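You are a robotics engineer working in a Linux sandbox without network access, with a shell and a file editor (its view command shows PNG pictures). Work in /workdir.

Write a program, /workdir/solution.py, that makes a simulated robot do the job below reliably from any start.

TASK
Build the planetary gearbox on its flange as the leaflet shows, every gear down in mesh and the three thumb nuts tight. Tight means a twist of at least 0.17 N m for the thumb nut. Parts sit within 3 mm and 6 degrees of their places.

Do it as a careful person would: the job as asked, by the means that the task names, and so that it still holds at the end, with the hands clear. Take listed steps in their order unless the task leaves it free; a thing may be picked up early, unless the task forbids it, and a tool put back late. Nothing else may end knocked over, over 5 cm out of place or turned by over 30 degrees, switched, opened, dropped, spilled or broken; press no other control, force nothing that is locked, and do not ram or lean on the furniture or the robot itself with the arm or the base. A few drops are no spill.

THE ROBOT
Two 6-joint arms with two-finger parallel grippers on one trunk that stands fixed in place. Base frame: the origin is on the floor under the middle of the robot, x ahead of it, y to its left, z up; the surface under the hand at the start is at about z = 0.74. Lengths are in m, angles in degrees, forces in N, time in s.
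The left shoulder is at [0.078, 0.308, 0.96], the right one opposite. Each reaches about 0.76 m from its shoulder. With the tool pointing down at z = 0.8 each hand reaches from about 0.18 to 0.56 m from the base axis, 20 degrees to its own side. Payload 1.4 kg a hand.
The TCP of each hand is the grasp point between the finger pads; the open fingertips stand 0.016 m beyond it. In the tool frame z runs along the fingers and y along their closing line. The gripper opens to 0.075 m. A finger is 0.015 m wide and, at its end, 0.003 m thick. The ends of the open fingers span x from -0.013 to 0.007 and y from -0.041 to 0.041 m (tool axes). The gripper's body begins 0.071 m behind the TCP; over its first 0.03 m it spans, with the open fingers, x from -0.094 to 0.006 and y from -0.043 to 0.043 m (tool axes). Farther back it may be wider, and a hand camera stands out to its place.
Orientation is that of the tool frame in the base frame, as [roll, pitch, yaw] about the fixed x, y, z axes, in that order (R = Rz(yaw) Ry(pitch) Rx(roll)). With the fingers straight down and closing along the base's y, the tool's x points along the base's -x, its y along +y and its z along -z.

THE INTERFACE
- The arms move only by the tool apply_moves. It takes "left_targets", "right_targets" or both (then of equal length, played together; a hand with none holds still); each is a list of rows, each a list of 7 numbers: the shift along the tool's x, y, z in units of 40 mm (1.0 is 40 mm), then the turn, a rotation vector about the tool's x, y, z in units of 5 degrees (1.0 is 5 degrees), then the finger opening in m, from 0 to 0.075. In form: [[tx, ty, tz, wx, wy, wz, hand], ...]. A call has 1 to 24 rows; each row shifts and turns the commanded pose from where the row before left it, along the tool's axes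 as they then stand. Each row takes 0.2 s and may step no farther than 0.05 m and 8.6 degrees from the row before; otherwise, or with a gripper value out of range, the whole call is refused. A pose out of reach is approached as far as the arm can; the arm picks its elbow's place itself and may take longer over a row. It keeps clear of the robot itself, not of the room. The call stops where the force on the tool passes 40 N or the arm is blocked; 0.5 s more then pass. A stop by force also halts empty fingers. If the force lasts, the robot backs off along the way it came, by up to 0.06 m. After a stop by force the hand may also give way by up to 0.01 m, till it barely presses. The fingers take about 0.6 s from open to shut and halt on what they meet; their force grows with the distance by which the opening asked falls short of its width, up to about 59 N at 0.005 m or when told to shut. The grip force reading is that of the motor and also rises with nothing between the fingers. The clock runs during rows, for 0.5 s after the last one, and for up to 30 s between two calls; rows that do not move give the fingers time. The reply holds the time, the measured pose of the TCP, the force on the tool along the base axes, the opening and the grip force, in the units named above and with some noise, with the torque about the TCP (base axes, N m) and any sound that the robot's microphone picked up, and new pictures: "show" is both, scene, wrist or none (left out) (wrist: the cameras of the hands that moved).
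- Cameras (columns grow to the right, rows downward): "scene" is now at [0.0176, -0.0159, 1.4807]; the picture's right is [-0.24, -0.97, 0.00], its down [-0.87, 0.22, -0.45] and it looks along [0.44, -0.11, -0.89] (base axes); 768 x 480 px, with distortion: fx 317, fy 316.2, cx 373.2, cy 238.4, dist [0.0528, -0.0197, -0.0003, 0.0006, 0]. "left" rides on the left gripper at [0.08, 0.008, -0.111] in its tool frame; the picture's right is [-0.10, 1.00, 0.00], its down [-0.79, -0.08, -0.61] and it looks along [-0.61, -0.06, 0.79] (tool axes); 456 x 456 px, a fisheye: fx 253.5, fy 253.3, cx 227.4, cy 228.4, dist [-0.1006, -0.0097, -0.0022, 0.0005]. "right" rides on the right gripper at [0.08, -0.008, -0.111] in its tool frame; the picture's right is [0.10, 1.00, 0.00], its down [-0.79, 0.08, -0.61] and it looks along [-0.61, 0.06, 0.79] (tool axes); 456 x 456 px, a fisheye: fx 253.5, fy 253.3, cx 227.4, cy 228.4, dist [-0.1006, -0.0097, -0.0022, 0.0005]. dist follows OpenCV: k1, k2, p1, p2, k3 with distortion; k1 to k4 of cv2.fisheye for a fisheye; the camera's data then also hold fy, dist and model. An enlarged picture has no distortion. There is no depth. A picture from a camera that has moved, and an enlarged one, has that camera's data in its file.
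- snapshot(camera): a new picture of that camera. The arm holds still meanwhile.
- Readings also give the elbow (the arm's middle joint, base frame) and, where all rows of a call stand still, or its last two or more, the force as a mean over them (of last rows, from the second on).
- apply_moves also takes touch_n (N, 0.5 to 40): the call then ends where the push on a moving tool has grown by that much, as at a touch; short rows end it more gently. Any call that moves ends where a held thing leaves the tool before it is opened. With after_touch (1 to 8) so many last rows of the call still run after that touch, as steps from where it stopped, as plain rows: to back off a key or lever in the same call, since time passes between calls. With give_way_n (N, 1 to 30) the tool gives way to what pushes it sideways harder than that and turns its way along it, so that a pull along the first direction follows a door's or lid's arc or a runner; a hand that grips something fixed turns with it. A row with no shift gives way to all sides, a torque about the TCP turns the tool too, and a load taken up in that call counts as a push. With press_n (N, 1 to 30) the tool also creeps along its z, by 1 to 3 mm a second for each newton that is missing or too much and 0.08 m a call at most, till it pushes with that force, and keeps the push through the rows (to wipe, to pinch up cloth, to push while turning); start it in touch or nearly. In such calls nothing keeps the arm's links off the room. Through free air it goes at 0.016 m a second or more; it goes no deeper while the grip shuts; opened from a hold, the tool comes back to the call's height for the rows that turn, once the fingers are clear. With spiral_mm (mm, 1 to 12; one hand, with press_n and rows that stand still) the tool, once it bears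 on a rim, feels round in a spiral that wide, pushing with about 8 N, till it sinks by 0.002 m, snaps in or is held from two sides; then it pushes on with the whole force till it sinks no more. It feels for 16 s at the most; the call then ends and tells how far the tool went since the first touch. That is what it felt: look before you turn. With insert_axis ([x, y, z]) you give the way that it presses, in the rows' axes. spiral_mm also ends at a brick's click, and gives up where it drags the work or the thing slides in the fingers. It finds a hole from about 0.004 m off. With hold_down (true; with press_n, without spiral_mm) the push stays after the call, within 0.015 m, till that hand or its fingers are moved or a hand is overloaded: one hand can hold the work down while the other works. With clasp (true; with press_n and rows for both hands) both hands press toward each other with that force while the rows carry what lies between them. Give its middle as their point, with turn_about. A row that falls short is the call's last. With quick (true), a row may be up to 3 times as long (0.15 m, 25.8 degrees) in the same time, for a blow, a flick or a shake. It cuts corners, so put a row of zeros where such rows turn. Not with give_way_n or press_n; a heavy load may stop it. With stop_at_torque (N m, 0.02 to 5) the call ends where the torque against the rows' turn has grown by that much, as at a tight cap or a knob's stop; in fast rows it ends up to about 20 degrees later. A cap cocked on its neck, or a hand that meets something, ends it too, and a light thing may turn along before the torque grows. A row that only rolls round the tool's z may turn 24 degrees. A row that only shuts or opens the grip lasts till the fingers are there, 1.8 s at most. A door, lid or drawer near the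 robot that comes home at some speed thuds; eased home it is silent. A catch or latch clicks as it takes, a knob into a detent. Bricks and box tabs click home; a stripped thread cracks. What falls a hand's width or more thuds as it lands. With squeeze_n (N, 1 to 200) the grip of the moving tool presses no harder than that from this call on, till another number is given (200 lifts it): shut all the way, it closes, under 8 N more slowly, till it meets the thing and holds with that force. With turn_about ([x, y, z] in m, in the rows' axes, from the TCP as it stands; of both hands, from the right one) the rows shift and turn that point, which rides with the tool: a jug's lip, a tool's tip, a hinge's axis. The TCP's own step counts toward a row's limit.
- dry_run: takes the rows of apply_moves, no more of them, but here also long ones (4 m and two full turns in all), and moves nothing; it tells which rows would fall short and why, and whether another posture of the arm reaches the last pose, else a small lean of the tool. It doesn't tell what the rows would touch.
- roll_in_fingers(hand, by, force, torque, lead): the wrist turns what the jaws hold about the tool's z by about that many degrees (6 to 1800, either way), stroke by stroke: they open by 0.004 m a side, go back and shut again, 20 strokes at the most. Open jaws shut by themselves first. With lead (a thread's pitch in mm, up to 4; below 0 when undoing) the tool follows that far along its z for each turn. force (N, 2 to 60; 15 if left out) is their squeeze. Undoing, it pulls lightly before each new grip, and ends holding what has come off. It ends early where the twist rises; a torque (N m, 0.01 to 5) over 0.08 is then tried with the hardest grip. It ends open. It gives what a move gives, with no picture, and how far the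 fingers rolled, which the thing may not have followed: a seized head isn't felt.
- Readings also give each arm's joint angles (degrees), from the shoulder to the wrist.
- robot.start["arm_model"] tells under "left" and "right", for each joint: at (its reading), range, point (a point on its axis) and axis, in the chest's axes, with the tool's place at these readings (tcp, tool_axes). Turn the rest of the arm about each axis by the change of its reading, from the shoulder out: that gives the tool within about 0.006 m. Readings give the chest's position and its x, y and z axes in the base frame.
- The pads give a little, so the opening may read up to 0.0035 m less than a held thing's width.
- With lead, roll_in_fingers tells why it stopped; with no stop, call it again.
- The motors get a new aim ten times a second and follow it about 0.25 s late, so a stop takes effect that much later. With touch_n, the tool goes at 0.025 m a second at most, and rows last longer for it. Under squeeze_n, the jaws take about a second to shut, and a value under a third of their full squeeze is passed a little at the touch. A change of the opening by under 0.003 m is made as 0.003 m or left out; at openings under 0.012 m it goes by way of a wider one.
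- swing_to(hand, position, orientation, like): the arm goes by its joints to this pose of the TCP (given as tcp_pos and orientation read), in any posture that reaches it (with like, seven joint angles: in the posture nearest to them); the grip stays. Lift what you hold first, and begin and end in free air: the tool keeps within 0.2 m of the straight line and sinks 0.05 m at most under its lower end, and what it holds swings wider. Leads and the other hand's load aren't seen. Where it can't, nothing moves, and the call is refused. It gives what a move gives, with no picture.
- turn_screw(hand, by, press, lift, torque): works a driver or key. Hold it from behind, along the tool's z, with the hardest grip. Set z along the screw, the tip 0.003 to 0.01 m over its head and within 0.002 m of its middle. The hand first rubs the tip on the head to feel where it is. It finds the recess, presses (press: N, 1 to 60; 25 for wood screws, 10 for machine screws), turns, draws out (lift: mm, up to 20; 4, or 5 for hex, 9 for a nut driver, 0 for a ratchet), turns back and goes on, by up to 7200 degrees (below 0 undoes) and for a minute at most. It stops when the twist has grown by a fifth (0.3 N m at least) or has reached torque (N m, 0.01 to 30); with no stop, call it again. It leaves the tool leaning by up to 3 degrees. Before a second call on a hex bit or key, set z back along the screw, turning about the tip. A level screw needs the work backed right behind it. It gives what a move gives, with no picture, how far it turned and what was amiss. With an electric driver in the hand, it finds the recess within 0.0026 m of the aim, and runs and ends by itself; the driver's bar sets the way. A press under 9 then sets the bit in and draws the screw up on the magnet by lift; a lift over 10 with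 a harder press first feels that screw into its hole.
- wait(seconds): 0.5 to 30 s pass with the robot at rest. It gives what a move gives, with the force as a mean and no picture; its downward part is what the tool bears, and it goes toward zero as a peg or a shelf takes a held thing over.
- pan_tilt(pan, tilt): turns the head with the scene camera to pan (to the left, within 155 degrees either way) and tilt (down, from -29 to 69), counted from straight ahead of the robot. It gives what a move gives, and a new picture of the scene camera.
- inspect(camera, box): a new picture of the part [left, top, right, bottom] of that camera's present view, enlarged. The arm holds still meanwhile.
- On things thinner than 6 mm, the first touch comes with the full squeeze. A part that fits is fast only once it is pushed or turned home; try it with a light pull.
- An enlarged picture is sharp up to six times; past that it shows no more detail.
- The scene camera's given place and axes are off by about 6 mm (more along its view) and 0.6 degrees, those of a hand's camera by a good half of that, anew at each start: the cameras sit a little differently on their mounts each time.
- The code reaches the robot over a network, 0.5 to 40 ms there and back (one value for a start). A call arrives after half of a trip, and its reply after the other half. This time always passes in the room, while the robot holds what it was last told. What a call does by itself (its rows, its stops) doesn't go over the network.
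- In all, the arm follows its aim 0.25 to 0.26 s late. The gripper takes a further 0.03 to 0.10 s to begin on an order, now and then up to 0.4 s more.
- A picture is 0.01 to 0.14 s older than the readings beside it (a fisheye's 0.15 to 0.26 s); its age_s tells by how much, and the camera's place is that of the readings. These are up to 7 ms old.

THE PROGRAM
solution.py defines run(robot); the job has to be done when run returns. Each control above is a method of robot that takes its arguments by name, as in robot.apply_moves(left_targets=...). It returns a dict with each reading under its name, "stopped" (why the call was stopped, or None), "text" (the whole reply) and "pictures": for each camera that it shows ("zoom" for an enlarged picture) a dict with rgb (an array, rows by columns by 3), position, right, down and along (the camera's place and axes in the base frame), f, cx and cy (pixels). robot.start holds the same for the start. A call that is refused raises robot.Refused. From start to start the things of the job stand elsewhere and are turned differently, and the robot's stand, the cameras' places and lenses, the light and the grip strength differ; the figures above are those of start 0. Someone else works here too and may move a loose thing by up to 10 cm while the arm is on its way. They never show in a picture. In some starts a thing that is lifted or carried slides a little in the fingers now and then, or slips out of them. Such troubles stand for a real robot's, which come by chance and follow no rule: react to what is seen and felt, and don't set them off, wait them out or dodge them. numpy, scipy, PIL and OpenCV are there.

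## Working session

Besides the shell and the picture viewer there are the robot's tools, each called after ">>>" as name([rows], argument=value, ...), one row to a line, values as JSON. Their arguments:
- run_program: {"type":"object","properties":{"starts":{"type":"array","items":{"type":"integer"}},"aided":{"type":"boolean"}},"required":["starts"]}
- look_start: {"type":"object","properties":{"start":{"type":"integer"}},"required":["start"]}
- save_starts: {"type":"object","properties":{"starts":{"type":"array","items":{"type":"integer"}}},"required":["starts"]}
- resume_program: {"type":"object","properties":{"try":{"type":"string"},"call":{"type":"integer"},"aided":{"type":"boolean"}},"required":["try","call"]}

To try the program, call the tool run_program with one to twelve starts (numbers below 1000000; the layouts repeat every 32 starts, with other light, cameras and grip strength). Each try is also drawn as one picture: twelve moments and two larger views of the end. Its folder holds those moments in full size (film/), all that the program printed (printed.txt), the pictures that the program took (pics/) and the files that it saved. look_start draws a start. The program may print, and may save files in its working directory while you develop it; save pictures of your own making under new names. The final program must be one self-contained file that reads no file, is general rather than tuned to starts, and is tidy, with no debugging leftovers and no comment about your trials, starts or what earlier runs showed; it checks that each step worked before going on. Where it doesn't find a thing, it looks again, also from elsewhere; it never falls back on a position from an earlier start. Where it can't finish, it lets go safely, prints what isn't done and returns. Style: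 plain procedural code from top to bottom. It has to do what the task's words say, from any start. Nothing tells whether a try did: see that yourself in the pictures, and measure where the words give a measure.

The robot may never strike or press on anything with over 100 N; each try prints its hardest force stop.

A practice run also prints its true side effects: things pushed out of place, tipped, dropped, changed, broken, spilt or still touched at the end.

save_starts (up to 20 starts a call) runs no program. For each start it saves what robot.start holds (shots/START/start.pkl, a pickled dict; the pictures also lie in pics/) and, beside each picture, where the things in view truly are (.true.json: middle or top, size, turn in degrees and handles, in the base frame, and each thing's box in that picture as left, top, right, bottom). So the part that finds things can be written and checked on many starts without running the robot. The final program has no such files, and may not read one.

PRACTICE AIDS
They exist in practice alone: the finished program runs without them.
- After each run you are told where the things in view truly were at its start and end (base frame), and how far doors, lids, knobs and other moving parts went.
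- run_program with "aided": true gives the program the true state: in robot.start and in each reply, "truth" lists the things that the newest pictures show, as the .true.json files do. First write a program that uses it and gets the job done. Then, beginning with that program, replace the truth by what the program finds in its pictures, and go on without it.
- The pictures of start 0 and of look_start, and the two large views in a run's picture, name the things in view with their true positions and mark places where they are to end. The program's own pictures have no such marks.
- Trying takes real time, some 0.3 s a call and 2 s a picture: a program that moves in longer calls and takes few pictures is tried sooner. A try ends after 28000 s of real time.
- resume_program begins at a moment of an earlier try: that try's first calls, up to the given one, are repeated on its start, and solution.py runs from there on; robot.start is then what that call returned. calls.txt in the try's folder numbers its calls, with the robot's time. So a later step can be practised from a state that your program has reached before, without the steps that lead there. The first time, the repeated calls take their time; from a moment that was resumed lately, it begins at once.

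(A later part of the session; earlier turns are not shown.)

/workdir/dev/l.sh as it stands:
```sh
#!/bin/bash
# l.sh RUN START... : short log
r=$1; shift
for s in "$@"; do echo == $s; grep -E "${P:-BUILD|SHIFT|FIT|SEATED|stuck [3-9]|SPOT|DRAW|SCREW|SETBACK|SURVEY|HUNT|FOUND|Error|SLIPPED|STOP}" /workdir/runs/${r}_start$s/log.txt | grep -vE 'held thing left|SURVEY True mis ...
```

>>> run_program(starts=[32,33,34,35,36,37,38,39,40,41,42,43], aided=true)

```text
start 32: the program ran to its end; ended at 1346 s after 840 calls; force stops 0; side effects: none; picture: runs/025_start32/film.png
truly, at the start (base frame, m): gearbox flange middle [0.568, 0.018, 0.791], turned 42.0 degrees; bronze bush middle [0.371, 0.133, 0.749], turned 156.0 degrees; blue output carrier middle [0.392, 0.291, 0.763], turned 165.0 degrees; orange sun carrier middle [0.419, -0.301, 0.76], turned -49.0 degrees; ring gear middle [0.518, 0.217, 0.753], turned 28.0 degrees; planet gear middle [0.633, 0.167, 0.749], turned -30.0 degrees; planet gear middle [0.373, 0.395, 0.749], turned -77.0 degrees; planet gear middle [0.6, 0.414, 0.749], turned -66.0 degrees; ring gear middle [0.585, -0.223, 0.753], turned -112.0 degrees; planet gear middle [0.561, -0.12, 0.749], turned -46.0 degrees; planet gear middle [0.309, 0.054, 0.749], turned -70.0 degrees; planet gear middle [0.358, -0.211, 0.749], turned 151.0 degrees; red sun gear middle [0.533, -0.344, 0.764], turned 177.0 degrees; gearbox cover middle [0.401, -0.042, 0.753], turned -98.0 degrees; thumb nut middle [0.406, -0.138, 0.746], turned -30.0 degrees; thumb nut middle [0.355, -0.392, 0.746], turned -120.0 degrees
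truly, at the end (base frame, m): gearbox flange middle [0.38, -0.099, 0.791], turned 30.0 degrees; bronze bush middle [0.381, -0.099, 0.759], turned -2.0 degrees; blue output carrier middle [0.345, -0.571, 0.769], turned -42.0 degrees; orange sun carrier middle [0.419, -0.301, 0.76], turned -49.0 degrees; ring gear middle [0.518, 0.217, 0.753], turned 28.0 degrees; planet gear middle [0.633, 0.167, 0.749], turned -30.0 degrees; planet gear middle [0.373, 0.395, 0.749], turned -77.0 degrees; planet gear middle [0.6, 0.414, 0.749], turned -66.0 degrees; ring gear middle [0.585, -0.223, 0.753], turned -112.0 degrees; planet gear middle [0.561, -0.12, 0.749], turned -46.0 degrees; planet gear middle [0.309, 0.054, 0.749], turned -70.0 degrees; planet gear middle [0.358, -0.211, 0.749], turned 151.0 degrees; red sun gear middle [0.533, -0.344, 0.764], turned 177.0 degrees; gearbox cover middle [0.431, -0.472, 0.753], turned -158.0 degrees; thumb nut middle [0.442, -0.203, 0.746], turned -30.0 degrees; thumb nut middle [0.355, -0.392, 0.746], turned -120.0 degrees

start 33: the program ran to its end; ended at 1539 s after 1023 calls; force stops 0; side effects: none; picture: runs/025_start33/film.png
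truly, at the start (base frame, m): gearbox flange middle [0.609, 0.05, 0.791], turned -90.0 degrees; bronze bush middle [0.452, 0.333, 0.749], turned 10.0 degrees; blue output carrier middle [0.656, 0.17, 0.763], turned 6.0 degrees; orange sun carrier middle [0.54, -0.307, 0.76], turned -87.0 degrees; ring gear middle [0.44, 0.439, 0.753], turned 94.0 degrees; planet gear middle [0.621, 0.266, 0.749], turned 3.0 degrees; planet gear middle [0.567, 0.386, 0.749], turned -123.0 degrees; planet gear middle [0.525, 0.257, 0.749], turned -117.0 degrees; ring gear middle [0.642, -0.114, 0.753], turned -25.0 degrees; planet gear middle [0.654, -0.221, 0.749], turned 17.0 degrees; planet gear middle [0.533, -0.149, 0.749], turned 143.0 degrees; planet gear middle [0.451, -0.259, 0.749], turned -47.0 degrees; red sun gear middle [0.48, -0.095, 0.764], turned -118.0 degrees; gearbox cover middle [0.415, 0.122, 0.753], turned -28.0 degrees; thumb nut middle [0.506, -0.389, 0.746], turned -47.0 degrees; thumb nut middle [0.552, -0.24, 0.746], turned 7.0 degrees
truly, at the end (base frame, m): gearbox flange middle [0.431, 0.129, 0.791], turned -83.0 degrees; bronze bush middle [0.431, 0.13, 0.759], turned 7.0 degrees; blue output carrier middle [0.431, 0.13, 0.769], turned -148.0 degrees; orange sun carrier middle [0.54, -0.307, 0.76], turned -87.0 degrees; ring gear middle [0.427, 0.135, 0.773], turned 37.0 degrees; planet gear middle [0.423, 0.122, 0.79], turned 65.0 degrees; planet gear middle [0.442, 0.151, 0.785], turned -132.0 degrees; planet gear middle [0.444, 0.11, 0.785], turned -160.0 degrees; ring gear middle [0.642, -0.114, 0.753], turned -25.0 degrees; planet gear middle [0.654, -0.221, 0.749], turned 17.0 degrees; planet gear middle [0.533, -0.149, 0.749], turned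 143.0 degrees; planet gear middle [0.451, -0.259, 0.749], turned -47.0 degrees; red sun gear middle [0.544, -0.023, 0.764], turned -102.0 degrees; gearbox cover middle [0.414, 0.592, 0.753], turned 32.0 degrees; thumb nut middle [0.506, -0.389, 0.746], turned -47.0 degrees; thumb nut middle [0.552, -0.24, 0.746], turned 7.0 degrees

start 34: the program ran to its end; ended at 2520 s after 1779 calls; force stops 0; side effects: gear holder was pushed out of place; picture: runs/025_start34/film.png
truly, at the start (base frame, m): gearbox flange middle [0.507, 0.029, 0.791], turned -85.0 degrees; bronze bush middle [0.401, 0.35, 0.749], turned 41.0 degrees; blue output carrier middle [0.33, 0.176, 0.761], turned 154.0 degrees; orange sun carrier middle [0.435, -0.159, 0.76], turned -179.0 degrees; ring gear middle [0.528, 0.18, 0.753], turned -152.0 degrees; planet gear middle [0.544, 0.413, 0.749], turned 21.0 degrees; planet gear middle [0.528, 0.296, 0.749], turned -2.0 degrees; planet gear middle [0.435, 0.45, 0.749], turned -122.0 degrees; ring gear middle [0.545, -0.134, 0.753], turned 18.0 degrees; planet gear middle [0.648, -0.202, 0.749], turned -134.0 degrees; planet gear middle [0.297, -0.165, 0.749], turned 50.0 degrees; planet gear middle [0.35, -0.03, 0.749], turned -60.0 degrees; red sun gear middle [0.42, -0.085, 0.764], turned 160.0 degrees; gearbox cover middle [0.316, 0.07, 0.753], turned -82.0 degrees; thumb nut middle [0.464, -0.35, 0.746], turned 91.0 degrees; thumb nut middle [0.485, -0.3, 0.746], turned 100.0 degrees
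truly, at the end (base frame, m): gearbox flange middle [0.371, 0.071, 0.791], turned -37.0 degrees; bronze bush middle [0.371, 0.07, 0.759], turned -26.0 degrees; blue output carrier middle [0.371, 0.07, 0.769], turned -123.0 degrees; orange sun carrier middle [0.372, 0.071, 0.798], turned -141.0 degrees; ring gear middle [0.373, 0.064, 0.773], turned -157.0 degrees; planet gear middle [0.387, 0.052, 0.811], turned -45.0 degrees; planet gear middle [0.392, 0.057, 0.785], turned -137.0 degrees; planet gear middle [0.349, 0.06, 0.785], turned 164.0 degrees; ring gear middle [0.365, 0.071, 0.799], turned 83.0 degrees; planet gear middle [0.38, 0.093, 0.811], turned -41.0 degrees; planet gear middle [0.348, 0.067, 0.811], turned 19.0 degrees; planet gear middle [0.373, 0.095, 0.785], turned -15.0 degrees; red sun gear middle [0.324, -0.016, 0.751], turned 20.0 degrees; gearbox cover middle [0.347, -0.406, 0.753], turned -172.0 degrees; thumb nut middle [0.464, -0.35, 0.746], turned 91.0 degrees; thumb nut middle [0.485, -0.3, 0.746], turned 100.0 degrees

start 35: the program ran to its end; ended at 1647 s after 1204 calls; force stops 0; side effects: none; picture: runs/025_start35/film.png
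truly, at the start (base frame, m): gearbox flange middle [0.465, 0.041, 0.791], turned 86.0 degrees; bronze bush middle [0.551, 0.349, 0.749], turned -115.0 degrees; blue output carrier middle [0.399, 0.176, 0.763], turned 135.0 degrees; orange sun carrier middle [0.389, -0.371, 0.76], turned -57.0 degrees; ring gear middle [0.558, 0.24, 0.753], turned -72.0 degrees; planet gear middle [0.323, 0.32, 0.749], turned 19.0 degrees; planet gear middle [0.45, 0.491, 0.749], turned -170.0 degrees; planet gear middle [0.3, 0.37, 0.749], turned 83.0 degrees; ring gear middle [0.464, -0.142, 0.753], turned 96.0 degrees; planet gear middle [0.422, -0.24, 0.749], turned -58.0 degrees; planet gear middle [0.368, -0.11, 0.749], turned -172.0 degrees; planet gear middle [0.565, -0.227, 0.749], turned 113.0 degrees; red sun gear middle [0.289, 0.189, 0.764], turned 1.0 degrees; gearbox cover middle [0.309, 0.058, 0.753], turned -74.0 degrees; thumb nut middle [0.622, -0.044, 0.746], turned 171.0 degrees; thumb nut middle [0.299, -0.134, 0.746], turned -57.0 degrees
truly, at the end (base frame, m): gearbox flange middle [0.378, 0.06, 0.791], turned 85.0 degrees; bronze bush middle [0.378, 0.06, 0.759], turned 105.0 degrees; blue output carrier middle [0.378, 0.06, 0.769], turned 88.0 degrees; orange sun carrier middle [0.378, 0.06, 0.798], turned 4.0 degrees; ring gear middle [0.38, 0.054, 0.773], turned -155.0 degrees; planet gear middle [0.354, 0.062, 0.785], turned -69.0 degrees; planet gear middle [0.391, 0.081, 0.785], turned -160.0 degrees; planet gear middle [0.389, 0.039, 0.785], turned -9.0 degrees; ring gear middle [0.371, 0.061, 0.799], turned 85.0 degrees; planet gear middle [0.376, 0.084, 0.811], turned 39.0 degrees; planet gear middle [0.358, 0.047, 0.811], turned -143.0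 degrees; planet gear middle [0.4, 0.049, 0.811], turned 157.0 degrees; red sun gear middle [0.378, 0.06, 0.826], turned -1.0 degrees; gearbox cover middle [0.382, 0.066, 0.825], turned -35.0 degrees; thumb nut middle [0.406, 0.1, 0.838], turned -161.0 degrees; thumb nut middle [0.329, 0.065, 0.838], turned -42.0 degrees

start 36: the program ran to its end; ended at 504 s after 400 calls; force stops 0; side effects: none; picture: runs/025_start36/film.png
truly, at the start (base frame, m): gearbox flange middle [0.474, 0.05, 0.791], turned -90.0 degrees; bronze bush middle [0.319, 0.181, 0.749], turned 111.0 degrees; blue output carrier middle [0.405, 0.417, 0.763], turned 163.0 degrees; orange sun carrier middle [0.498, -0.269, 0.76], turned 116.0 degrees; ring gear middle [0.455, 0.199, 0.753], turned 166.0 degrees; planet gear middle [0.403, 0.308, 0.749], turned -143.0 degrees; planet gear middle [0.571, 0.293, 0.749], turned -94.0 degrees; planet gear middle [0.616, 0.111, 0.749], turned -50.0 degrees; ring gear middle [0.541, -0.099, 0.753], turned 127.0 degrees; planet gear middle [0.368, -0.327, 0.749], turned 131.0 degrees; planet gear middle [0.34, -0.086, 0.749], turned -141.0 degrees; planet gear middle [0.391, -0.167, 0.749], turned 152.0 degrees; red sun gear middle [0.353, -0.268, 0.764], turned -170.0 degrees; gearbox cover middle [0.307, 0.025, 0.753], turned -88.0 degrees; thumb nut middle [0.535, -0.367, 0.746], turned -164.0 degrees; thumb nut middle [0.649, -0.256, 0.746], turned -118.0 degrees
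truly, at the end (base frame, m): gearbox flange middle [0.34, 0.082, 0.791], turned 4.0 degrees; bronze bush middle [0.34, 0.083, 0.759], turned 105.0 degrees; blue output carrier middle [0.343, 0.08, 0.783], turned 112.0 degrees; orange sun carrier middle [0.498, -0.269, 0.76], turned 116.0 degrees; ring gear middle [0.478, 0.221, 0.753], turned 166.0 degrees; planet gear middle [0.403, 0.308, 0.749], turned -143.0 degrees; planet gear middle [0.571, 0.293, 0.749], turned -94.0 degrees; planet gear middle [0.616, 0.111, 0.749], turned -50.0 degrees; ring gear middle [0.541, -0.099, 0.753], turned 127.0 degrees; planet gear middle [0.368, -0.327, 0.749], turned 131.0 degrees; planet gear middle [0.34, -0.086, 0.749], turned -141.0 degrees; planet gear middle [0.391, -0.167, 0.749], turned 152.0 degrees; red sun gear middle [0.353, -0.268, 0.764], turned -170.0 degrees; gearbox cover middle [0.332, -0.435, 0.753], turned -178.0 degrees; thumb nut middle [0.535, -0.367, 0.746], turned -164.0 degrees; thumb nut middle [0.649, -0.256, 0.746], turned -118.0 degrees

start 37: the program ran to its end; ended at 569 s after 448 calls; force stops 0; side effects: none; picture: runs/025_start37/film.png
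truly, at the start (base frame, m): gearbox flange middle [0.494, 0.093, 0.791], turned -35.0 degrees; bronze bush middle [0.292, 0.435, 0.749], turned 148.0 degrees; blue output carrier middle [0.381, 0.357, 0.761], turned 149.0 degrees; orange sun carrier middle [0.396, -0.317, 0.76], turned -72.0 degrees; ring gear middle [0.497, 0.25, 0.753], turned -91.0 degrees; planet gear middle [0.576, 0.349, 0.749], turned 95.0 degrees; planet gear middle [0.299, 0.194, 0.749], turned -163.0 degrees; planet gear middle [0.349, 0.207, 0.749], turned -18.0 degrees; ring gear middle [0.468, -0.082, 0.753], turned -33.0 degrees; planet gear middle [0.578, -0.087, 0.749], turned 170.0 degrees; planet gear middle [0.28, -0.085, 0.749], turned 23.0 degrees; planet gear middle [0.393, -0.187, 0.749], turned -161.0 degrees; red sun gear middle [0.3, -0.147, 0.764], turned 145.0 degrees; gearbox cover middle [0.322, 0.072, 0.753], turned -67.0 degrees; thumb nut middle [0.604, -0.188, 0.746], turned 4.0 degrees; thumb nut middle [0.396, -0.236, 0.746], turned -22.0 degrees
truly, at the end (base frame, m): gearbox flange middle [0.347, 0.067, 0.791], turned -8.0 degrees; bronze bush middle [0.347, 0.067, 0.759], turned 63.0 degrees; blue output carrier middle [0.381, 0.357, 0.761], turned 149.0 degrees; orange sun carrier middle [0.396, -0.317, 0.76], turned -72.0 degrees; ring gear middle [0.497, 0.25, 0.753], turned -91.0 degrees; planet gear middle [0.576, 0.349, 0.749], turned 95.0 degrees; planet gear middle [0.299, 0.194, 0.749], turned -163.0 degrees; planet gear middle [0.349, 0.207, 0.749], turned -18.0 degrees; ring gear middle [0.468, -0.082, 0.753], turned -33.0 degrees; planet gear middle [0.578, -0.087, 0.749], turned 170.0 degrees; planet gear middle [0.28, -0.085, 0.749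], turned 23.0 degrees; planet gear middle [0.393, -0.187, 0.749], turned -161.0 degrees; red sun gear middle [0.3, -0.147, 0.764], turned 145.0 degrees; gearbox cover middle [0.335, -0.436, 0.753], turned -157.0 degrees; thumb nut middle [0.604, -0.188, 0.746], turned 4.0 degrees; thumb nut middle [0.396, -0.236, 0.746], turned -22.0 degrees

start 38: the program ran to its end; ended at 1164 s after 879 calls; force stops 0; side effects: none; picture: runs/025_start38/film.png
truly, at the start (base frame, m): gearbox flange middle [0.504, 0.059, 0.791], turned -70.0 degrees; bronze bush middle [0.39, 0.184, 0.749], turned -66.0 degrees; blue output carrier middle [0.553, 0.419, 0.763], turned 128.0 degrees; orange sun carrier middle [0.305, -0.325, 0.76], turned -93.0 degrees; ring gear middle [0.505, 0.229, 0.753], turned -84.0 degrees; planet gear middle [0.288, 0.215, 0.749], turned 155.0 degrees; planet gear middle [0.284, 0.157, 0.749], turned 102.0 degrees; planet gear middle [0.407, 0.452, 0.749], turned -2.0 degrees; ring gear middle [0.501, -0.127, 0.753], turned -90.0 degrees; planet gear middle [0.616, -0.357, 0.749], turned 86.0 degrees; planet gear middle [0.418, -0.134, 0.749], turned -99.0 degrees; planet gear middle [0.561, -0.324, 0.749], turned -167.0 degrees; red sun gear middle [0.343, -0.123, 0.764], turned 124.0 degrees; gearbox cover middle [0.33, 0.062, 0.753], turned -93.0 degrees; thumb nut middle [0.394, -0.066, 0.746], turned -86.0 degrees; thumb nut middle [0.326, -0.058, 0.746], turned -14.0 degrees
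truly, at the end (base frame, m): gearbox flange middle [0.37, 0.087, 0.791], turned -33.0 degrees; bronze bush middle [0.37, 0.087, 0.759], turned -160.0 degrees; blue output carrier middle [0.37, 0.087, 0.769], turned 149.0 degrees; orange sun carrier middle [0.37, 0.087, 0.798], turned -26.0 degrees; ring gear middle [0.373, 0.081, 0.773], turned -153.0 degrees; planet gear middle [0.394, 0.086, 0.785], turned -159.0 degrees; planet gear middle [0.357, 0.067, 0.785], turned 82.0 degrees; planet gear middle [0.358, 0.109, 0.785], turned -97.0 degrees; ring gear middle [0.373, 0.081, 0.799], turned -153.0 degrees; planet gear middle [0.384, 0.067, 0.811], turned 158.0 degrees; planet gear middle [0.346, 0.085, 0.811], turned -111.0 degrees; planet gear middle [0.381, 0.109, 0.811], turned -106.0 degrees; red sun gear middle [0.363, 0.08, 0.83], turned 155.0 degrees; gearbox cover middle [0.387, -0.431, 0.753], turned 177.0 degrees; thumb nut middle [0.394, -0.066, 0.746], turned -86.0 degrees; thumb nut middle [0.326, -0.058, 0.746], turned -14.0 degrees

start 39: the program ran to its end; ended at 644 s after 568 calls; force stops 0; side effects: none; picture: runs/025_start39/film.png
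truly, at the start (base frame, m): gearbox flange middle [0.57, -0.131, 0.791], turned -19.0 degrees; bronze bush middle [0.535, 0.257, 0.749], turned -174.0 degrees; blue output carrier middle [0.617, 0.08, 0.763], turned -159.0 degrees; orange sun carrier middle [0.341, 0.01, 0.76], turned 4.0 degrees; ring gear middle [0.508, 0.043, 0.753], turned 174.0 degrees; planet gear middle [0.482, 0.198, 0.749], turned 89.0 degrees; planet gear middle [0.343, 0.302, 0.749], turned 126.0 degrees; planet gear middle [0.516, 0.145, 0.749], turned -34.0 degrees; ring gear middle [0.482, -0.307, 0.753], turned 86.0 degrees; planet gear middle [0.373, -0.35, 0.749], turned -152.0 degrees; planet gear middle [0.5, -0.533, 0.749], turned 111.0 degrees; planet gear middle [0.478, -0.401, 0.749], turned 16.0 degrees; red sun gear middle [0.585, -0.376, 0.764], turned 100.0 degrees; gearbox cover middle [0.406, -0.12, 0.753], turned -139.0 degrees; thumb nut middle [0.466, -0.465, 0.746], turned 7.0 degrees; thumb nut middle [0.377, -0.26, 0.746], turned -132.0 degrees
truly, at the end (base frame, m): gearbox flange middle [0.388, -0.081, 0.791], turned -41.0 degrees; bronze bush middle [0.388, -0.081, 0.759], turned 169.0 degrees; blue output carrier middle [0.641, 0.072, 0.761], turned -150.0 degrees; orange sun carrier middle [0.317, 0.112, 0.763], turned -24.0 degrees; ring gear middle [0.508, 0.043, 0.753], turned 174.0 degrees; planet gear middle [0.482, 0.198, 0.749], turned 89.0 degrees; planet gear middle [0.343, 0.302, 0.749], turned 126.0 degrees; planet gear middle [0.516, 0.145, 0.749], turned -34.0 degrees; ring gear middle [0.482, -0.307, 0.753], turned 86.0 degrees; planet gear middle [0.373, -0.35, 0.749], turned -152.0 degrees; planet gear middle [0.5, -0.533, 0.749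], turned 111.0 degrees; planet gear middle [0.478, -0.401, 0.749], turned 16.0 degrees; red sun gear middle [0.585, -0.376, 0.764], turned 100.0 degrees; gearbox cover middle [0.371, -0.517, 0.753], turned 160.0 degrees; thumb nut middle [0.466, -0.465, 0.746], turned 7.0 degrees; thumb nut middle [0.377, -0.26, 0.746], turned -132.0 degrees

start 40: the program ran to its end; ended at 1280 s after 1004 calls; force stops 0; side effects: none; picture: runs/025_start40/film.png
truly, at the start (base frame, m): gearbox flange middle [0.526, 0.085, 0.791], turned 112.0 degrees; bronze bush middle [0.426, 0.455, 0.749], turned 78.0 degrees; blue output carrier middle [0.5, 0.38, 0.763], turned -7.0 degrees; orange sun carrier middle [0.303, -0.078, 0.76], turned -93.0 degrees; ring gear middle [0.551, 0.241, 0.753], turned -105.0 degrees; planet gear middle [0.442, 0.296, 0.749], turned -151.0 degrees; planet gear middle [0.403, 0.165, 0.749], turned 6.0 degrees; planet gear middle [0.623, 0.405, 0.749], turned 87.0 degrees; ring gear middle [0.516, -0.069, 0.753], turned 102.0 degrees; planet gear middle [0.312, -0.002, 0.749], turned 26.0 degrees; planet gear middle [0.404, -0.005, 0.749], turned -149.0 degrees; planet gear middle [0.463, -0.247, 0.749], turned -57.0 degrees; red sun gear middle [0.465, -0.187, 0.764], turned 171.0 degrees; gearbox cover middle [0.3, 0.131, 0.753], turned -34.0 degrees; thumb nut middle [0.574, -0.318, 0.746], turned 115.0 degrees; thumb nut middle [0.355, -0.153, 0.746], turned 161.0 degrees
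truly, at the end (base frame, m): gearbox flange middle [0.365, 0.072, 0.791], turned 72.0 degrees; bronze bush middle [0.365, 0.072, 0.759], turned -17.0 degrees; blue output carrier middle [0.365, 0.073, 0.769], turned -99.0 degrees; orange sun carrier middle [0.303, -0.078, 0.76], turned -93.0 degrees; ring gear middle [0.366, 0.066, 0.773], turned -168.0 degrees; planet gear middle [0.35, 0.054, 0.785], turned 110.0 degrees; planet gear middle [0.376, 0.052, 0.79], turned -47.0 degrees; planet gear middle [0.623, 0.405, 0.749], turned 87.0 degrees; ring gear middle [0.516, -0.069, 0.753], turned 102.0 degrees; planet gear middle [0.356, 0.095, 0.785], turned 25.0 degrees; planet gear middle [0.487, 0.064, 0.749], turned 60.0 degrees; planet gear middle [0.463, -0.247, 0.749], turned -57.0 degrees; red sun gear middle [0.465, -0.187, 0.764], turned 171.0 degrees; gearbox cover middle [0.312, 0.504, 0.753], turned 25.0 degrees; thumb nut middle [0.574, -0.318, 0.746], turned 115.0 degrees; thumb nut middle [0.355, -0.153, 0.746], turned 161.0 degrees

start 41: the program ran to its end; ended at 1167 s after 818 calls; force stops 0; side effects: gear output on the floor; picture: runs/025_start41/film.png
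truly, at the start (base frame, m): gearbox flange middle [0.612, -0.006, 0.791], turned -74.0 degrees; bronze bush middle [0.4, 0.27, 0.749], turned -41.0 degrees; blue output carrier middle [0.448, 0.197, 0.761], turned 100.0 degrees; orange sun carrier middle [0.523, -0.475, 0.76], turned 174.0 degrees; ring gear middle [0.653, 0.153, 0.753], turned -62.0 degrees; planet gear middle [0.418, 0.11, 0.749], turned -171.0 degrees; planet gear middle [0.715, 0.327, 0.749], turned -125.0 degrees; planet gear middle [0.5, 0.229, 0.749], turned 46.0 degrees; ring gear middle [0.591, -0.168, 0.753], turned -179.0 degrees; planet gear middle [0.655, -0.297, 0.749], turned -46.0 degrees; planet gear middle [0.432, -0.249, 0.749], turned 90.0 degrees; planet gear middle [0.502, -0.089, 0.749], turned -4.0 degrees; red sun gear middle [0.55, -0.349, 0.764], turned 26.0 degrees; gearbox cover middle [0.393, -0.066, 0.753], turned -35.0 degrees; thumb nut middle [0.538, -0.399, 0.746], turned 179.0 degrees; thumb nut middle [0.473, -0.183, 0.746], turned -71.0 degrees
truly, at the end (base frame, m): gearbox flange middle [0.43, -0.206, 0.791], turned -164.0 degrees; bronze bush middle [0.43, -0.206, 0.759], turned 26.0 degrees; blue output carrier middle [1.005, 0.539, 0.029], turned 56.0 degrees; orange sun carrier middle [0.523, -0.475, 0.76], turned 174.0 degrees; ring gear middle [0.653, 0.153, 0.753], turned -62.0 degrees; planet gear middle [0.418, 0.11, 0.749], turned -171.0 degrees; planet gear middle [0.715, 0.327, 0.749], turned -125.0 degrees; planet gear middle [0.5, 0.229, 0.749], turned 46.0 degrees; ring gear middle [0.411, -0.506, 0.753], turned -179.0 degrees; planet gear middle [0.655, -0.297, 0.749], turned -46.0 degrees; planet gear middle [0.495, -0.283, 0.749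], turned 90.0 degrees; planet gear middle [0.432, -0.062, 0.749], turned 10.0 degrees; red sun gear middle [0.55, -0.349, 0.764], turned 26.0 degrees; gearbox cover middle [0.427, -0.363, 0.753], turned -75.0 degrees; thumb nut middle [0.538, -0.399, 0.746], turned 179.0 degrees; thumb nut middle [0.364, -0.268, 0.746], turned -71.0 degrees

start 42: the program ran to its end; ended at 1775 s after 1374 calls; force stops 0; side effects: none; picture: runs/025_start42/film.png
truly, at the start (base frame, m): gearbox flange middle [0.589, -0.034, 0.791], turned 34.0 degrees; bronze bush middle [0.415, 0.042, 0.749], turned 178.0 degrees; blue output carrier middle [0.374, 0.205, 0.763], turned 136.0 degrees; orange sun carrier middle [0.485, -0.216, 0.76], turned -102.0 degrees; ring gear middle [0.548, 0.133, 0.753], turned -102.0 degrees; planet gear middle [0.556, 0.261, 0.749], turned -66.0 degrees; planet gear middle [0.534, 0.355, 0.749], turned -128.0 degrees; planet gear middle [0.679, 0.243, 0.749], turned 2.0 degrees; ring gear middle [0.592, -0.271, 0.753], turned -180.0 degrees; planet gear middle [0.609, -0.553, 0.749], turned 24.0 degrees; planet gear middle [0.511, -0.503, 0.749], turned -56.0 degrees; planet gear middle [0.412, -0.22, 0.749], turned 99.0 degrees; red sun gear middle [0.448, -0.295, 0.764], turned -81.0 degrees; gearbox cover middle [0.434, -0.068, 0.753], turned -91.0 degrees; thumb nut middle [0.46, -0.342, 0.746], turned 127.0 degrees; thumb nut middle [0.686, -0.339, 0.746], turned 177.0 degrees
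truly, at the end (base frame, m): gearbox flange middle [0.415, -0.173, 0.791], turned -45.0 degrees; bronze bush middle [0.414, -0.173, 0.759], turned -129.0 degrees; blue output carrier middle [0.414, -0.173, 0.769], turned 92.0 degrees; orange sun carrier middle [0.387, -0.342, 0.769], turned 82.0 degrees; ring gear middle [0.548, 0.133, 0.753], turned -102.0 degrees; planet gear middle [0.556, 0.261, 0.749], turned -66.0 degrees; planet gear middle [0.534, 0.355, 0.749], turned -128.0 degrees; planet gear middle [0.679, 0.243, 0.749], turned 2.0 degrees; ring gear middle [0.416, -0.18, 0.773], turned -165.0 degrees; planet gear middle [0.426, -0.193, 0.785], turned 69.0 degrees; planet gear middle [0.426, -0.152, 0.785], turned 36.0 degrees; planet gear middle [0.39, -0.174, 0.785], turned -172.0 degrees; red sun gear middle [0.448, -0.295, 0.764], turned -81.0 degrees; gearbox cover middle [0.437, -0.455, 0.753], turned -151.0 degrees; thumb nut middle [0.46, -0.342, 0.746], turned 127.0 degrees; thumb nut middle [0.686, -0.339, 0.746], turned 177.0 degrees

start 43: the program ran to its end; ended at 1366 s after 1033 calls; force stops 0; side effects: none; picture: runs/025_start43/film.png
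truly, at the start (base frame, m): gearbox flange middle [0.472, -0.075, 0.791], turned -95.0 degrees; bronze bush middle [0.454, 0.196, 0.749], turned 123.0 degrees; blue output carrier middle [0.548, 0.187, 0.763], turned 110.0 degrees; orange sun carrier middle [0.452, -0.539, 0.76], turned -59.0 degrees; ring gear middle [0.513, 0.076, 0.753], turned -7.0 degrees; planet gear middle [0.285, 0.158, 0.749], turned -50.0 degrees; planet gear middle [0.576, -0.035, 0.749], turned 55.0 degrees; planet gear middle [0.42, 0.113, 0.749], turned 103.0 degrees; ring gear middle [0.451, -0.266, 0.753], turned 6.0 degrees; planet gear middle [0.578, -0.496, 0.749], turned 22.0 degrees; planet gear middle [0.356, -0.185, 0.749], turned 149.0 degrees; planet gear middle [0.359, -0.255, 0.749], turned -53.0 degrees; red sun gear middle [0.542, -0.415, 0.764], turned 127.0 degrees; gearbox cover middle [0.318, -0.039, 0.753], turned -116.0 degrees; thumb nut middle [0.308, -0.346, 0.746], turned 15.0 degrees; thumb nut middle [0.392, -0.375, 0.746], turned -126.0 degrees
truly, at the end (base frame, m): gearbox flange middle [0.384, -0.098, 0.791], turned -141.0 degrees; bronze bush middle [0.384, -0.098, 0.759], turned 172.0 degrees; blue output carrier middle [0.384, -0.098, 0.769], turned -100.0 degrees; orange sun carrier middle [0.384, -0.098, 0.798], turned 54.0 degrees; ring gear middle [0.386, -0.092, 0.799], turned -21.0 degrees; planet gear middle [0.408, -0.102, 0.785], turned -48.0 degrees; planet gear middle [0.381, -0.122, 0.811], turned 42.0 degrees; planet gear middle [0.365, -0.084, 0.811], turned 70.0 degrees; ring gear middle [0.386, -0.092, 0.773], turned -21.0 degrees; planet gear middle [0.406, -0.088, 0.811], turned 68.0 degrees; planet gear middle [0.376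, -0.075, 0.785], turned -130.0 degrees; planet gear middle [0.369, -0.117, 0.785], turned -43.0 degrees; red sun gear middle [0.384, -0.098, 0.826], turned 157.0 degrees; gearbox cover middle [0.388, -0.103, 0.825], turned -141.0 degrees; thumb nut middle [0.415, -0.136, 0.838], turned 44.0 degrees; thumb nut middle [0.336, -0.106, 0.838], turned -126.0 degrees
```

```bash
cd /workdir; P='SHIFT|FIT .* of|SETBACK|SURVEY|HUNT|FOUND|Error|SLIPPED|BUILD' dev/l.sh 025 32 36 37 | cut -c1-140
```

```text
== 32
 118 p25 SETBACK the cover is not where it was [prepare_work_spot, shift_thing, look_first, find_loose, lose]
 127 p26 HUNT cover [391 -33] top 20 sup 0.70 [342 -12 738] tilt 3.56
 127 p27 FOUND cover table [341 -11 740] tilt 0.34
 158 p35 SHIFT cover right [342 -9.42] to [ 428 -460] lean 0.00 tilt 0.00 to 0.00
 196 p40 SHIFT nut right [ 404 -129] to [ 442 -194] lean 0.00 tilt 0.00 to 0.00
 300 p53 BUILD 0 bush left [369 139] lean 0.00 twist -84
 315 p55 SLIPPED bush [382 46 907] w 0.00
 321 p55 SETBACK the arm was stopped on its way [build_next, fit_in, travel]
 331 p56 HUNT bush [378 84] top 20 sup 0.91 [380 91 737] tilt 2.85
 331 p57 FOUND bush table [380 91 738] tilt 3.50
 357 p65 BUILD 0 bush right [379 92] lean 0.00 twist -28
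 380 p67 SLIPPED bush [376 -98 884] w 0.00
 384 p67 SETBACK the bush slipped out of the fingers [build_next, fit_in, line_up, aim_at_seat, check_hold, check_grip, lose]
 393 p69 HUNT bush [375 -91] top 20 sup 0.89 [378 -91 749] tilt 0.77
 393 p70 FOUND bush stack [378 -91 751] tilt 1.16
 410 p78 BUILD 1 blue left [390 299] lean 0.00 twist -84
 436 p80 SLIPPED blue [360 -79 896] w 0.00
 441 p80 SETBACK the blue slipped out of the fingers [build_next, fit_in, line_up, aim_at_seat, check_hold, check_grip, lose]
 466 p82 HUNT blue [363 -64] top 103 sup 0.43 [360 -96 799] tilt 110
 501 p84 HUNT blue [363 -64] top 103 sup 0.45 [ 319 -116 792] tilt 90
 540 p105 SURVEY True missing {blue: 1} lying []
 555 p107 HUNT blue [363 -64] top 103 sup 0.57 [ 372 -144 799] tilt 114
 590 p109 HUNT blue [363 -64] top 103 sup 0.52 [ 379 -146 887 ] tilt 160
 627 p111 HUNT blue [363 -64] top 103 sup 0.85 [362 -97 788] tilt 90
 627 p112 FOUND blue work [361 -96 789] tilt 89
 666 p113 SHIFT blue right [360 -96] to [ 344 -558] lean 40 tilt 89 to 0.00
 711 p118 BUILD 1 blue right [ 346 -562] lean 0.00 twist -28
 728 p119 SLIPPED blue [ 349 -566 805] w 0.00
 732 p119 SETBACK the blue slipped out of the fingers [build_next, take, check_hold, check_grip, lose]
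 744 p120 HUNT blue [ 351 -567] top 20 sup 0.68 [ 392 -524 782] tilt 134
 744 p121 FOUND blue table [ 392 -524 782] tilt 134
 762 p128 SURVEY True missing {} lying [(blue, 134)]
 773 p129 SHIFT blue right [ 393 -522] to [ 347 -559] lean 110 tilt 135 to 90
 816 p134 SHIFT blue right [ 345 -560] to [ 344 -558] lean 40 tilt 91 to 0.00
 856 p139 SETBACK the blue is not where it was [build_next, shift_thing, put_down, find_loose, lose]
 867 p140 HUNT blue [ 344 -558] top 20 sup 0.87 [ 344 -560 785] tilt 176
 867 p141 FOUND blue table [ 344 -560 787] tilt 179
 885 p148 SURVEY True missing {} lying [(blue, 179)]
 895 p149 SHIFT blue right [ 344 -560 ] to [ 328 -575] lean 130 tilt 179 to 90
 937 p154 SHIFT blue right [ 332 -578] to [ 360 -587] lean 90 tilt 90 to 90
 951 p156 SLIPPED blue [ 348 -567 811] w 0.00
 955 p156 SETBACK the arm was stopped on its way [build_next, shift_thing, put_down, travel]
 967 p157 HUNT blue [ 347 -560] top 20 sup 0.66 [ 352 -553 783] tilt 134
 967 p158 FOUND blue table [ 351 -553 783] tilt 134
 985 p165 SURVEY True missing {} lying [(blue, 134)]
 996 p166 SHIFT blue right [ 353 -552] to [ 351 -579 ] lean 110 tilt 134 to 90
1032 p170 SETBACK the blue is not where it was [build_next, shift_thing, put_down, find_loose, lose]
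1038 p171 HUNT blue [ 344 -558] top 20 sup 0.66 [ 335 -529 769] tilt 89
1038 p172 FOUND blue table [ 335 -529 769] tilt 89
1056 p179 SURVEY True missing {} lying [(blue, 89)]
1065 p180 SHIFT blue right [ 335 -529] to [ 359 -540] lean 100 tilt 89 to 90
1104 p185 SHIFT blue right [ 355 -537] to [ 344 -558] lean 40 tilt 89 to 0.00
1154 p191 SHIFT blue right [ 347 -562] to [ 344 -558] lean 0.00 tilt 0.00 to 0.00
1168 p193 SLIPPED blue [ 348 -567 797] w 0.00
1174 p193 SETBACK the arm was stopped on its way [build_next, shift_thing, put_down, travel]
1184 p194 HUNT blue [ 340 -556] top 20 sup 0.65 [ 374 -545 787] tilt 159
1184 p195 FOUND blue table [ 374 -545 790] tilt 159
1201 p202 SURVEY True missing {} lying [(blue, 159)]
1210 p203 SETBACK the blue is not where it was [build_next, shift_thing, look_first, find_loose, lose]
1219 p204 HUNT blue [ 372 -553] top 20 sup 0.66 [ 357 -562 783] tilt 136
1219 p205 FOUND blue table [ 358 -562 783] tilt 136
1238 p212 SURVEY True missing {} lying [(blue, 136)]
1249 p213 SHIFT blue right [ 357 -561] to [ 362 -549] lean 110 tilt 136 to 90
1291 p218 SHIFT blue right [ 361 -550] to [ 359 -540] lean 80 tilt 89 to 90
1332 p223 SHIFT blue right [ 359 -540] to [ 344 -558] lean 40 tilt 89 to 0.00
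1336 p224 SETBACK the hand could not get down to the blue [build_next, shift_thing, take, close_on]
== 36
 121 p24 SHIFT cover right [303 23] to [ 330 -432] lean 0.00 tilt 0.00 to 0.00
 216 p35 SHIFT ring left [461 204] to [484 226] lean 10 tilt 0.00 to 0.00
 253 p40 SHIFT bush left [323 179] to [470 352] lean 20 tilt 0.00 to 0.00
 345 p48 BUILD 0 bush left [469 352] lean 0.00 twist 5.51
 377 p54 FIT bush left 0.50 of 9.60
 391 p56 BUILD 1 blue left [410 418] lean 0.00 twist 2.76
 412 p60 SLIPPED blue [341 85 848] w 0.00
 417 p60 SETBACK the hand could not get down to the work [build_next, fit_in, line_up]
 426 p62 HUNT blue [342 82] top 103 sup 0.70 [344 77 755] tilt 1.26
 426 p63 SETBACK the blue is not where it was [find_again, hunt, note_found, find_loose, lose]
 434 p65 HUNT blue [345 77 ] top 103 sup 0.67 [345 78 755] tilt 1.39
 434 p66 SETBACK the blue is not where it was [find_again, hunt, note_found, find_loose, lose]
 441 p68 HUNT blue [345 78] top 103 sup 0.66 [344 78 755] tilt 1.59
 441 p69 SETBACK the blue is not where it was [find_again, hunt, note_found, find_loose, lose]
 449 p71 HUNT blue [345 78] top 103 sup 0.86 [345 77 755] tilt 0.57
 449 p72 SETBACK the blue is not where it was [find_again, hunt, note_found, find_loose, lose]
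 456 p74 HUNT blue [345 78 ] top 103 sup 0.84 [345 77 755 ] tilt 1.56
 456 p75 SETBACK the blue is not where it was [find_again, hunt, note_found, find_loose, lose]
 463 p77 HUNT blue [345 78] top 103 sup 0.83 [345 78 755 ] tilt 0.86
 463 p78 SETBACK the blue is not where it was [find_again, hunt, note_found, find_loose, lose]
 471 p80 HUNT blue [345 78] top 103 sup 0.75 [345 78 756] tilt 1.28
 471 p81 SETBACK the blue is not where it was [find_again, hunt, note_found, find_loose, lose]
 478 p83 HUNT blue [345 78] top 103 sup 0.69 [344 78 756 ] tilt 2.67
 478 p84 SETBACK the blue is not where it was [find_again, hunt, note_found, find_loose, lose]
 486 p86 HUNT blue [345 78] top 103 sup 0.83 [345 77 755] tilt 1.39
 486 p87 SETBACK the blue is not where it was [find_again, hunt, note_found, find_loose, lose]
 493 p89 HUNT blue [345 77] top 103 sup 0.83 [346 77 755] tilt 0.77
 493 p90 SETBACK the blue is not where it was [find_again, hunt, note_found, find_loose, lose]
== 37
 21 p7 SURVEY True missing {} lying [(blue, 43)]
 120 p24 SHIFT cover right [325 73] to [ 344 -432] lean 10 tilt 0.00 to 0.00
 270 p37 BUILD 0 bush left [296 438] lean 0.00 twist -3.64
 279 p38 SLIPPED bush [288 449 799] w 0.00
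 288 p38 SETBACK the bush slipped out of the fingers [build_next, take, check_hold, check_grip, lose]
 297 p39 HUNT bush [299 440] top 20 sup 0.86 [304 443 739] tilt 0.95
 297 p40 FOUND bush table [304 443 740] tilt 0.88
 302 p47 SURVEY True missing {} lying [(blue, 43)]
 312 p48 BUILD 0 bush left [304 441] lean 0.00 twist -3.54
 341 p54 SLIPPED bush [344 50 793 ] w 0.00
 353 p54 SETBACK the bush slipped out of the fingers [build_next, fit_in, line_up, aim_at_seat, check_hold, check_grip, lose]
 363 p56 HUNT bush [361 65] top 20 sup 0.85 [357 66 751] tilt 1.91
 363 p57 FOUND bush stack [357 67 750] tilt 0.91
 372 p64 SURVEY True missing {} lying [(blue, 43)]
 381 p64 SETBACK the arm was stopped on its way [build_next, look_first, travel]
 395 p71 SURVEY True missing {} lying [(blue, 43)]
 404 p71 SETBACK the arm was stopped on its way [build_next, look_first, travel]
 418 p78 SURVEY True missing {} lying [(blue, 43)]
 428 p78 SETBACK the arm was stopped on its way [build_next, look_first, travel]
 441 p85 SURVEY True missing {} lying [(blue, 43)]
 450 p85 SETBACK the arm was stopped on its way [build_next, look_first, travel]
 462 p92 SURVEY True missing {} lying [(blue, 43)]
 472 p92 SETBACK the arm was stopped on its way [build_next, look_first, travel]
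 483 p99 SURVEY True missing {} lying [(blue, 43)]
 492 p99 SETBACK the arm was stopped on its way [build_next, look_first, travel]
 504 p106 SURVEY True missing {} lying [(blue, 43)]
 515 p106 SETBACK the arm was stopped on its way [build_next, look_first, travel]
 528 p113 SURVEY True missing {} lying [(blue, 43)]
 537 p113 SETBACK the arm was stopped on its way [build_next, look_first, travel]
 548 p120 SURVEY True missing {} lying [(blue, 43)]
 558 p120 SETBACK the arm was stopped on its way [build_next, look_first, travel]
```

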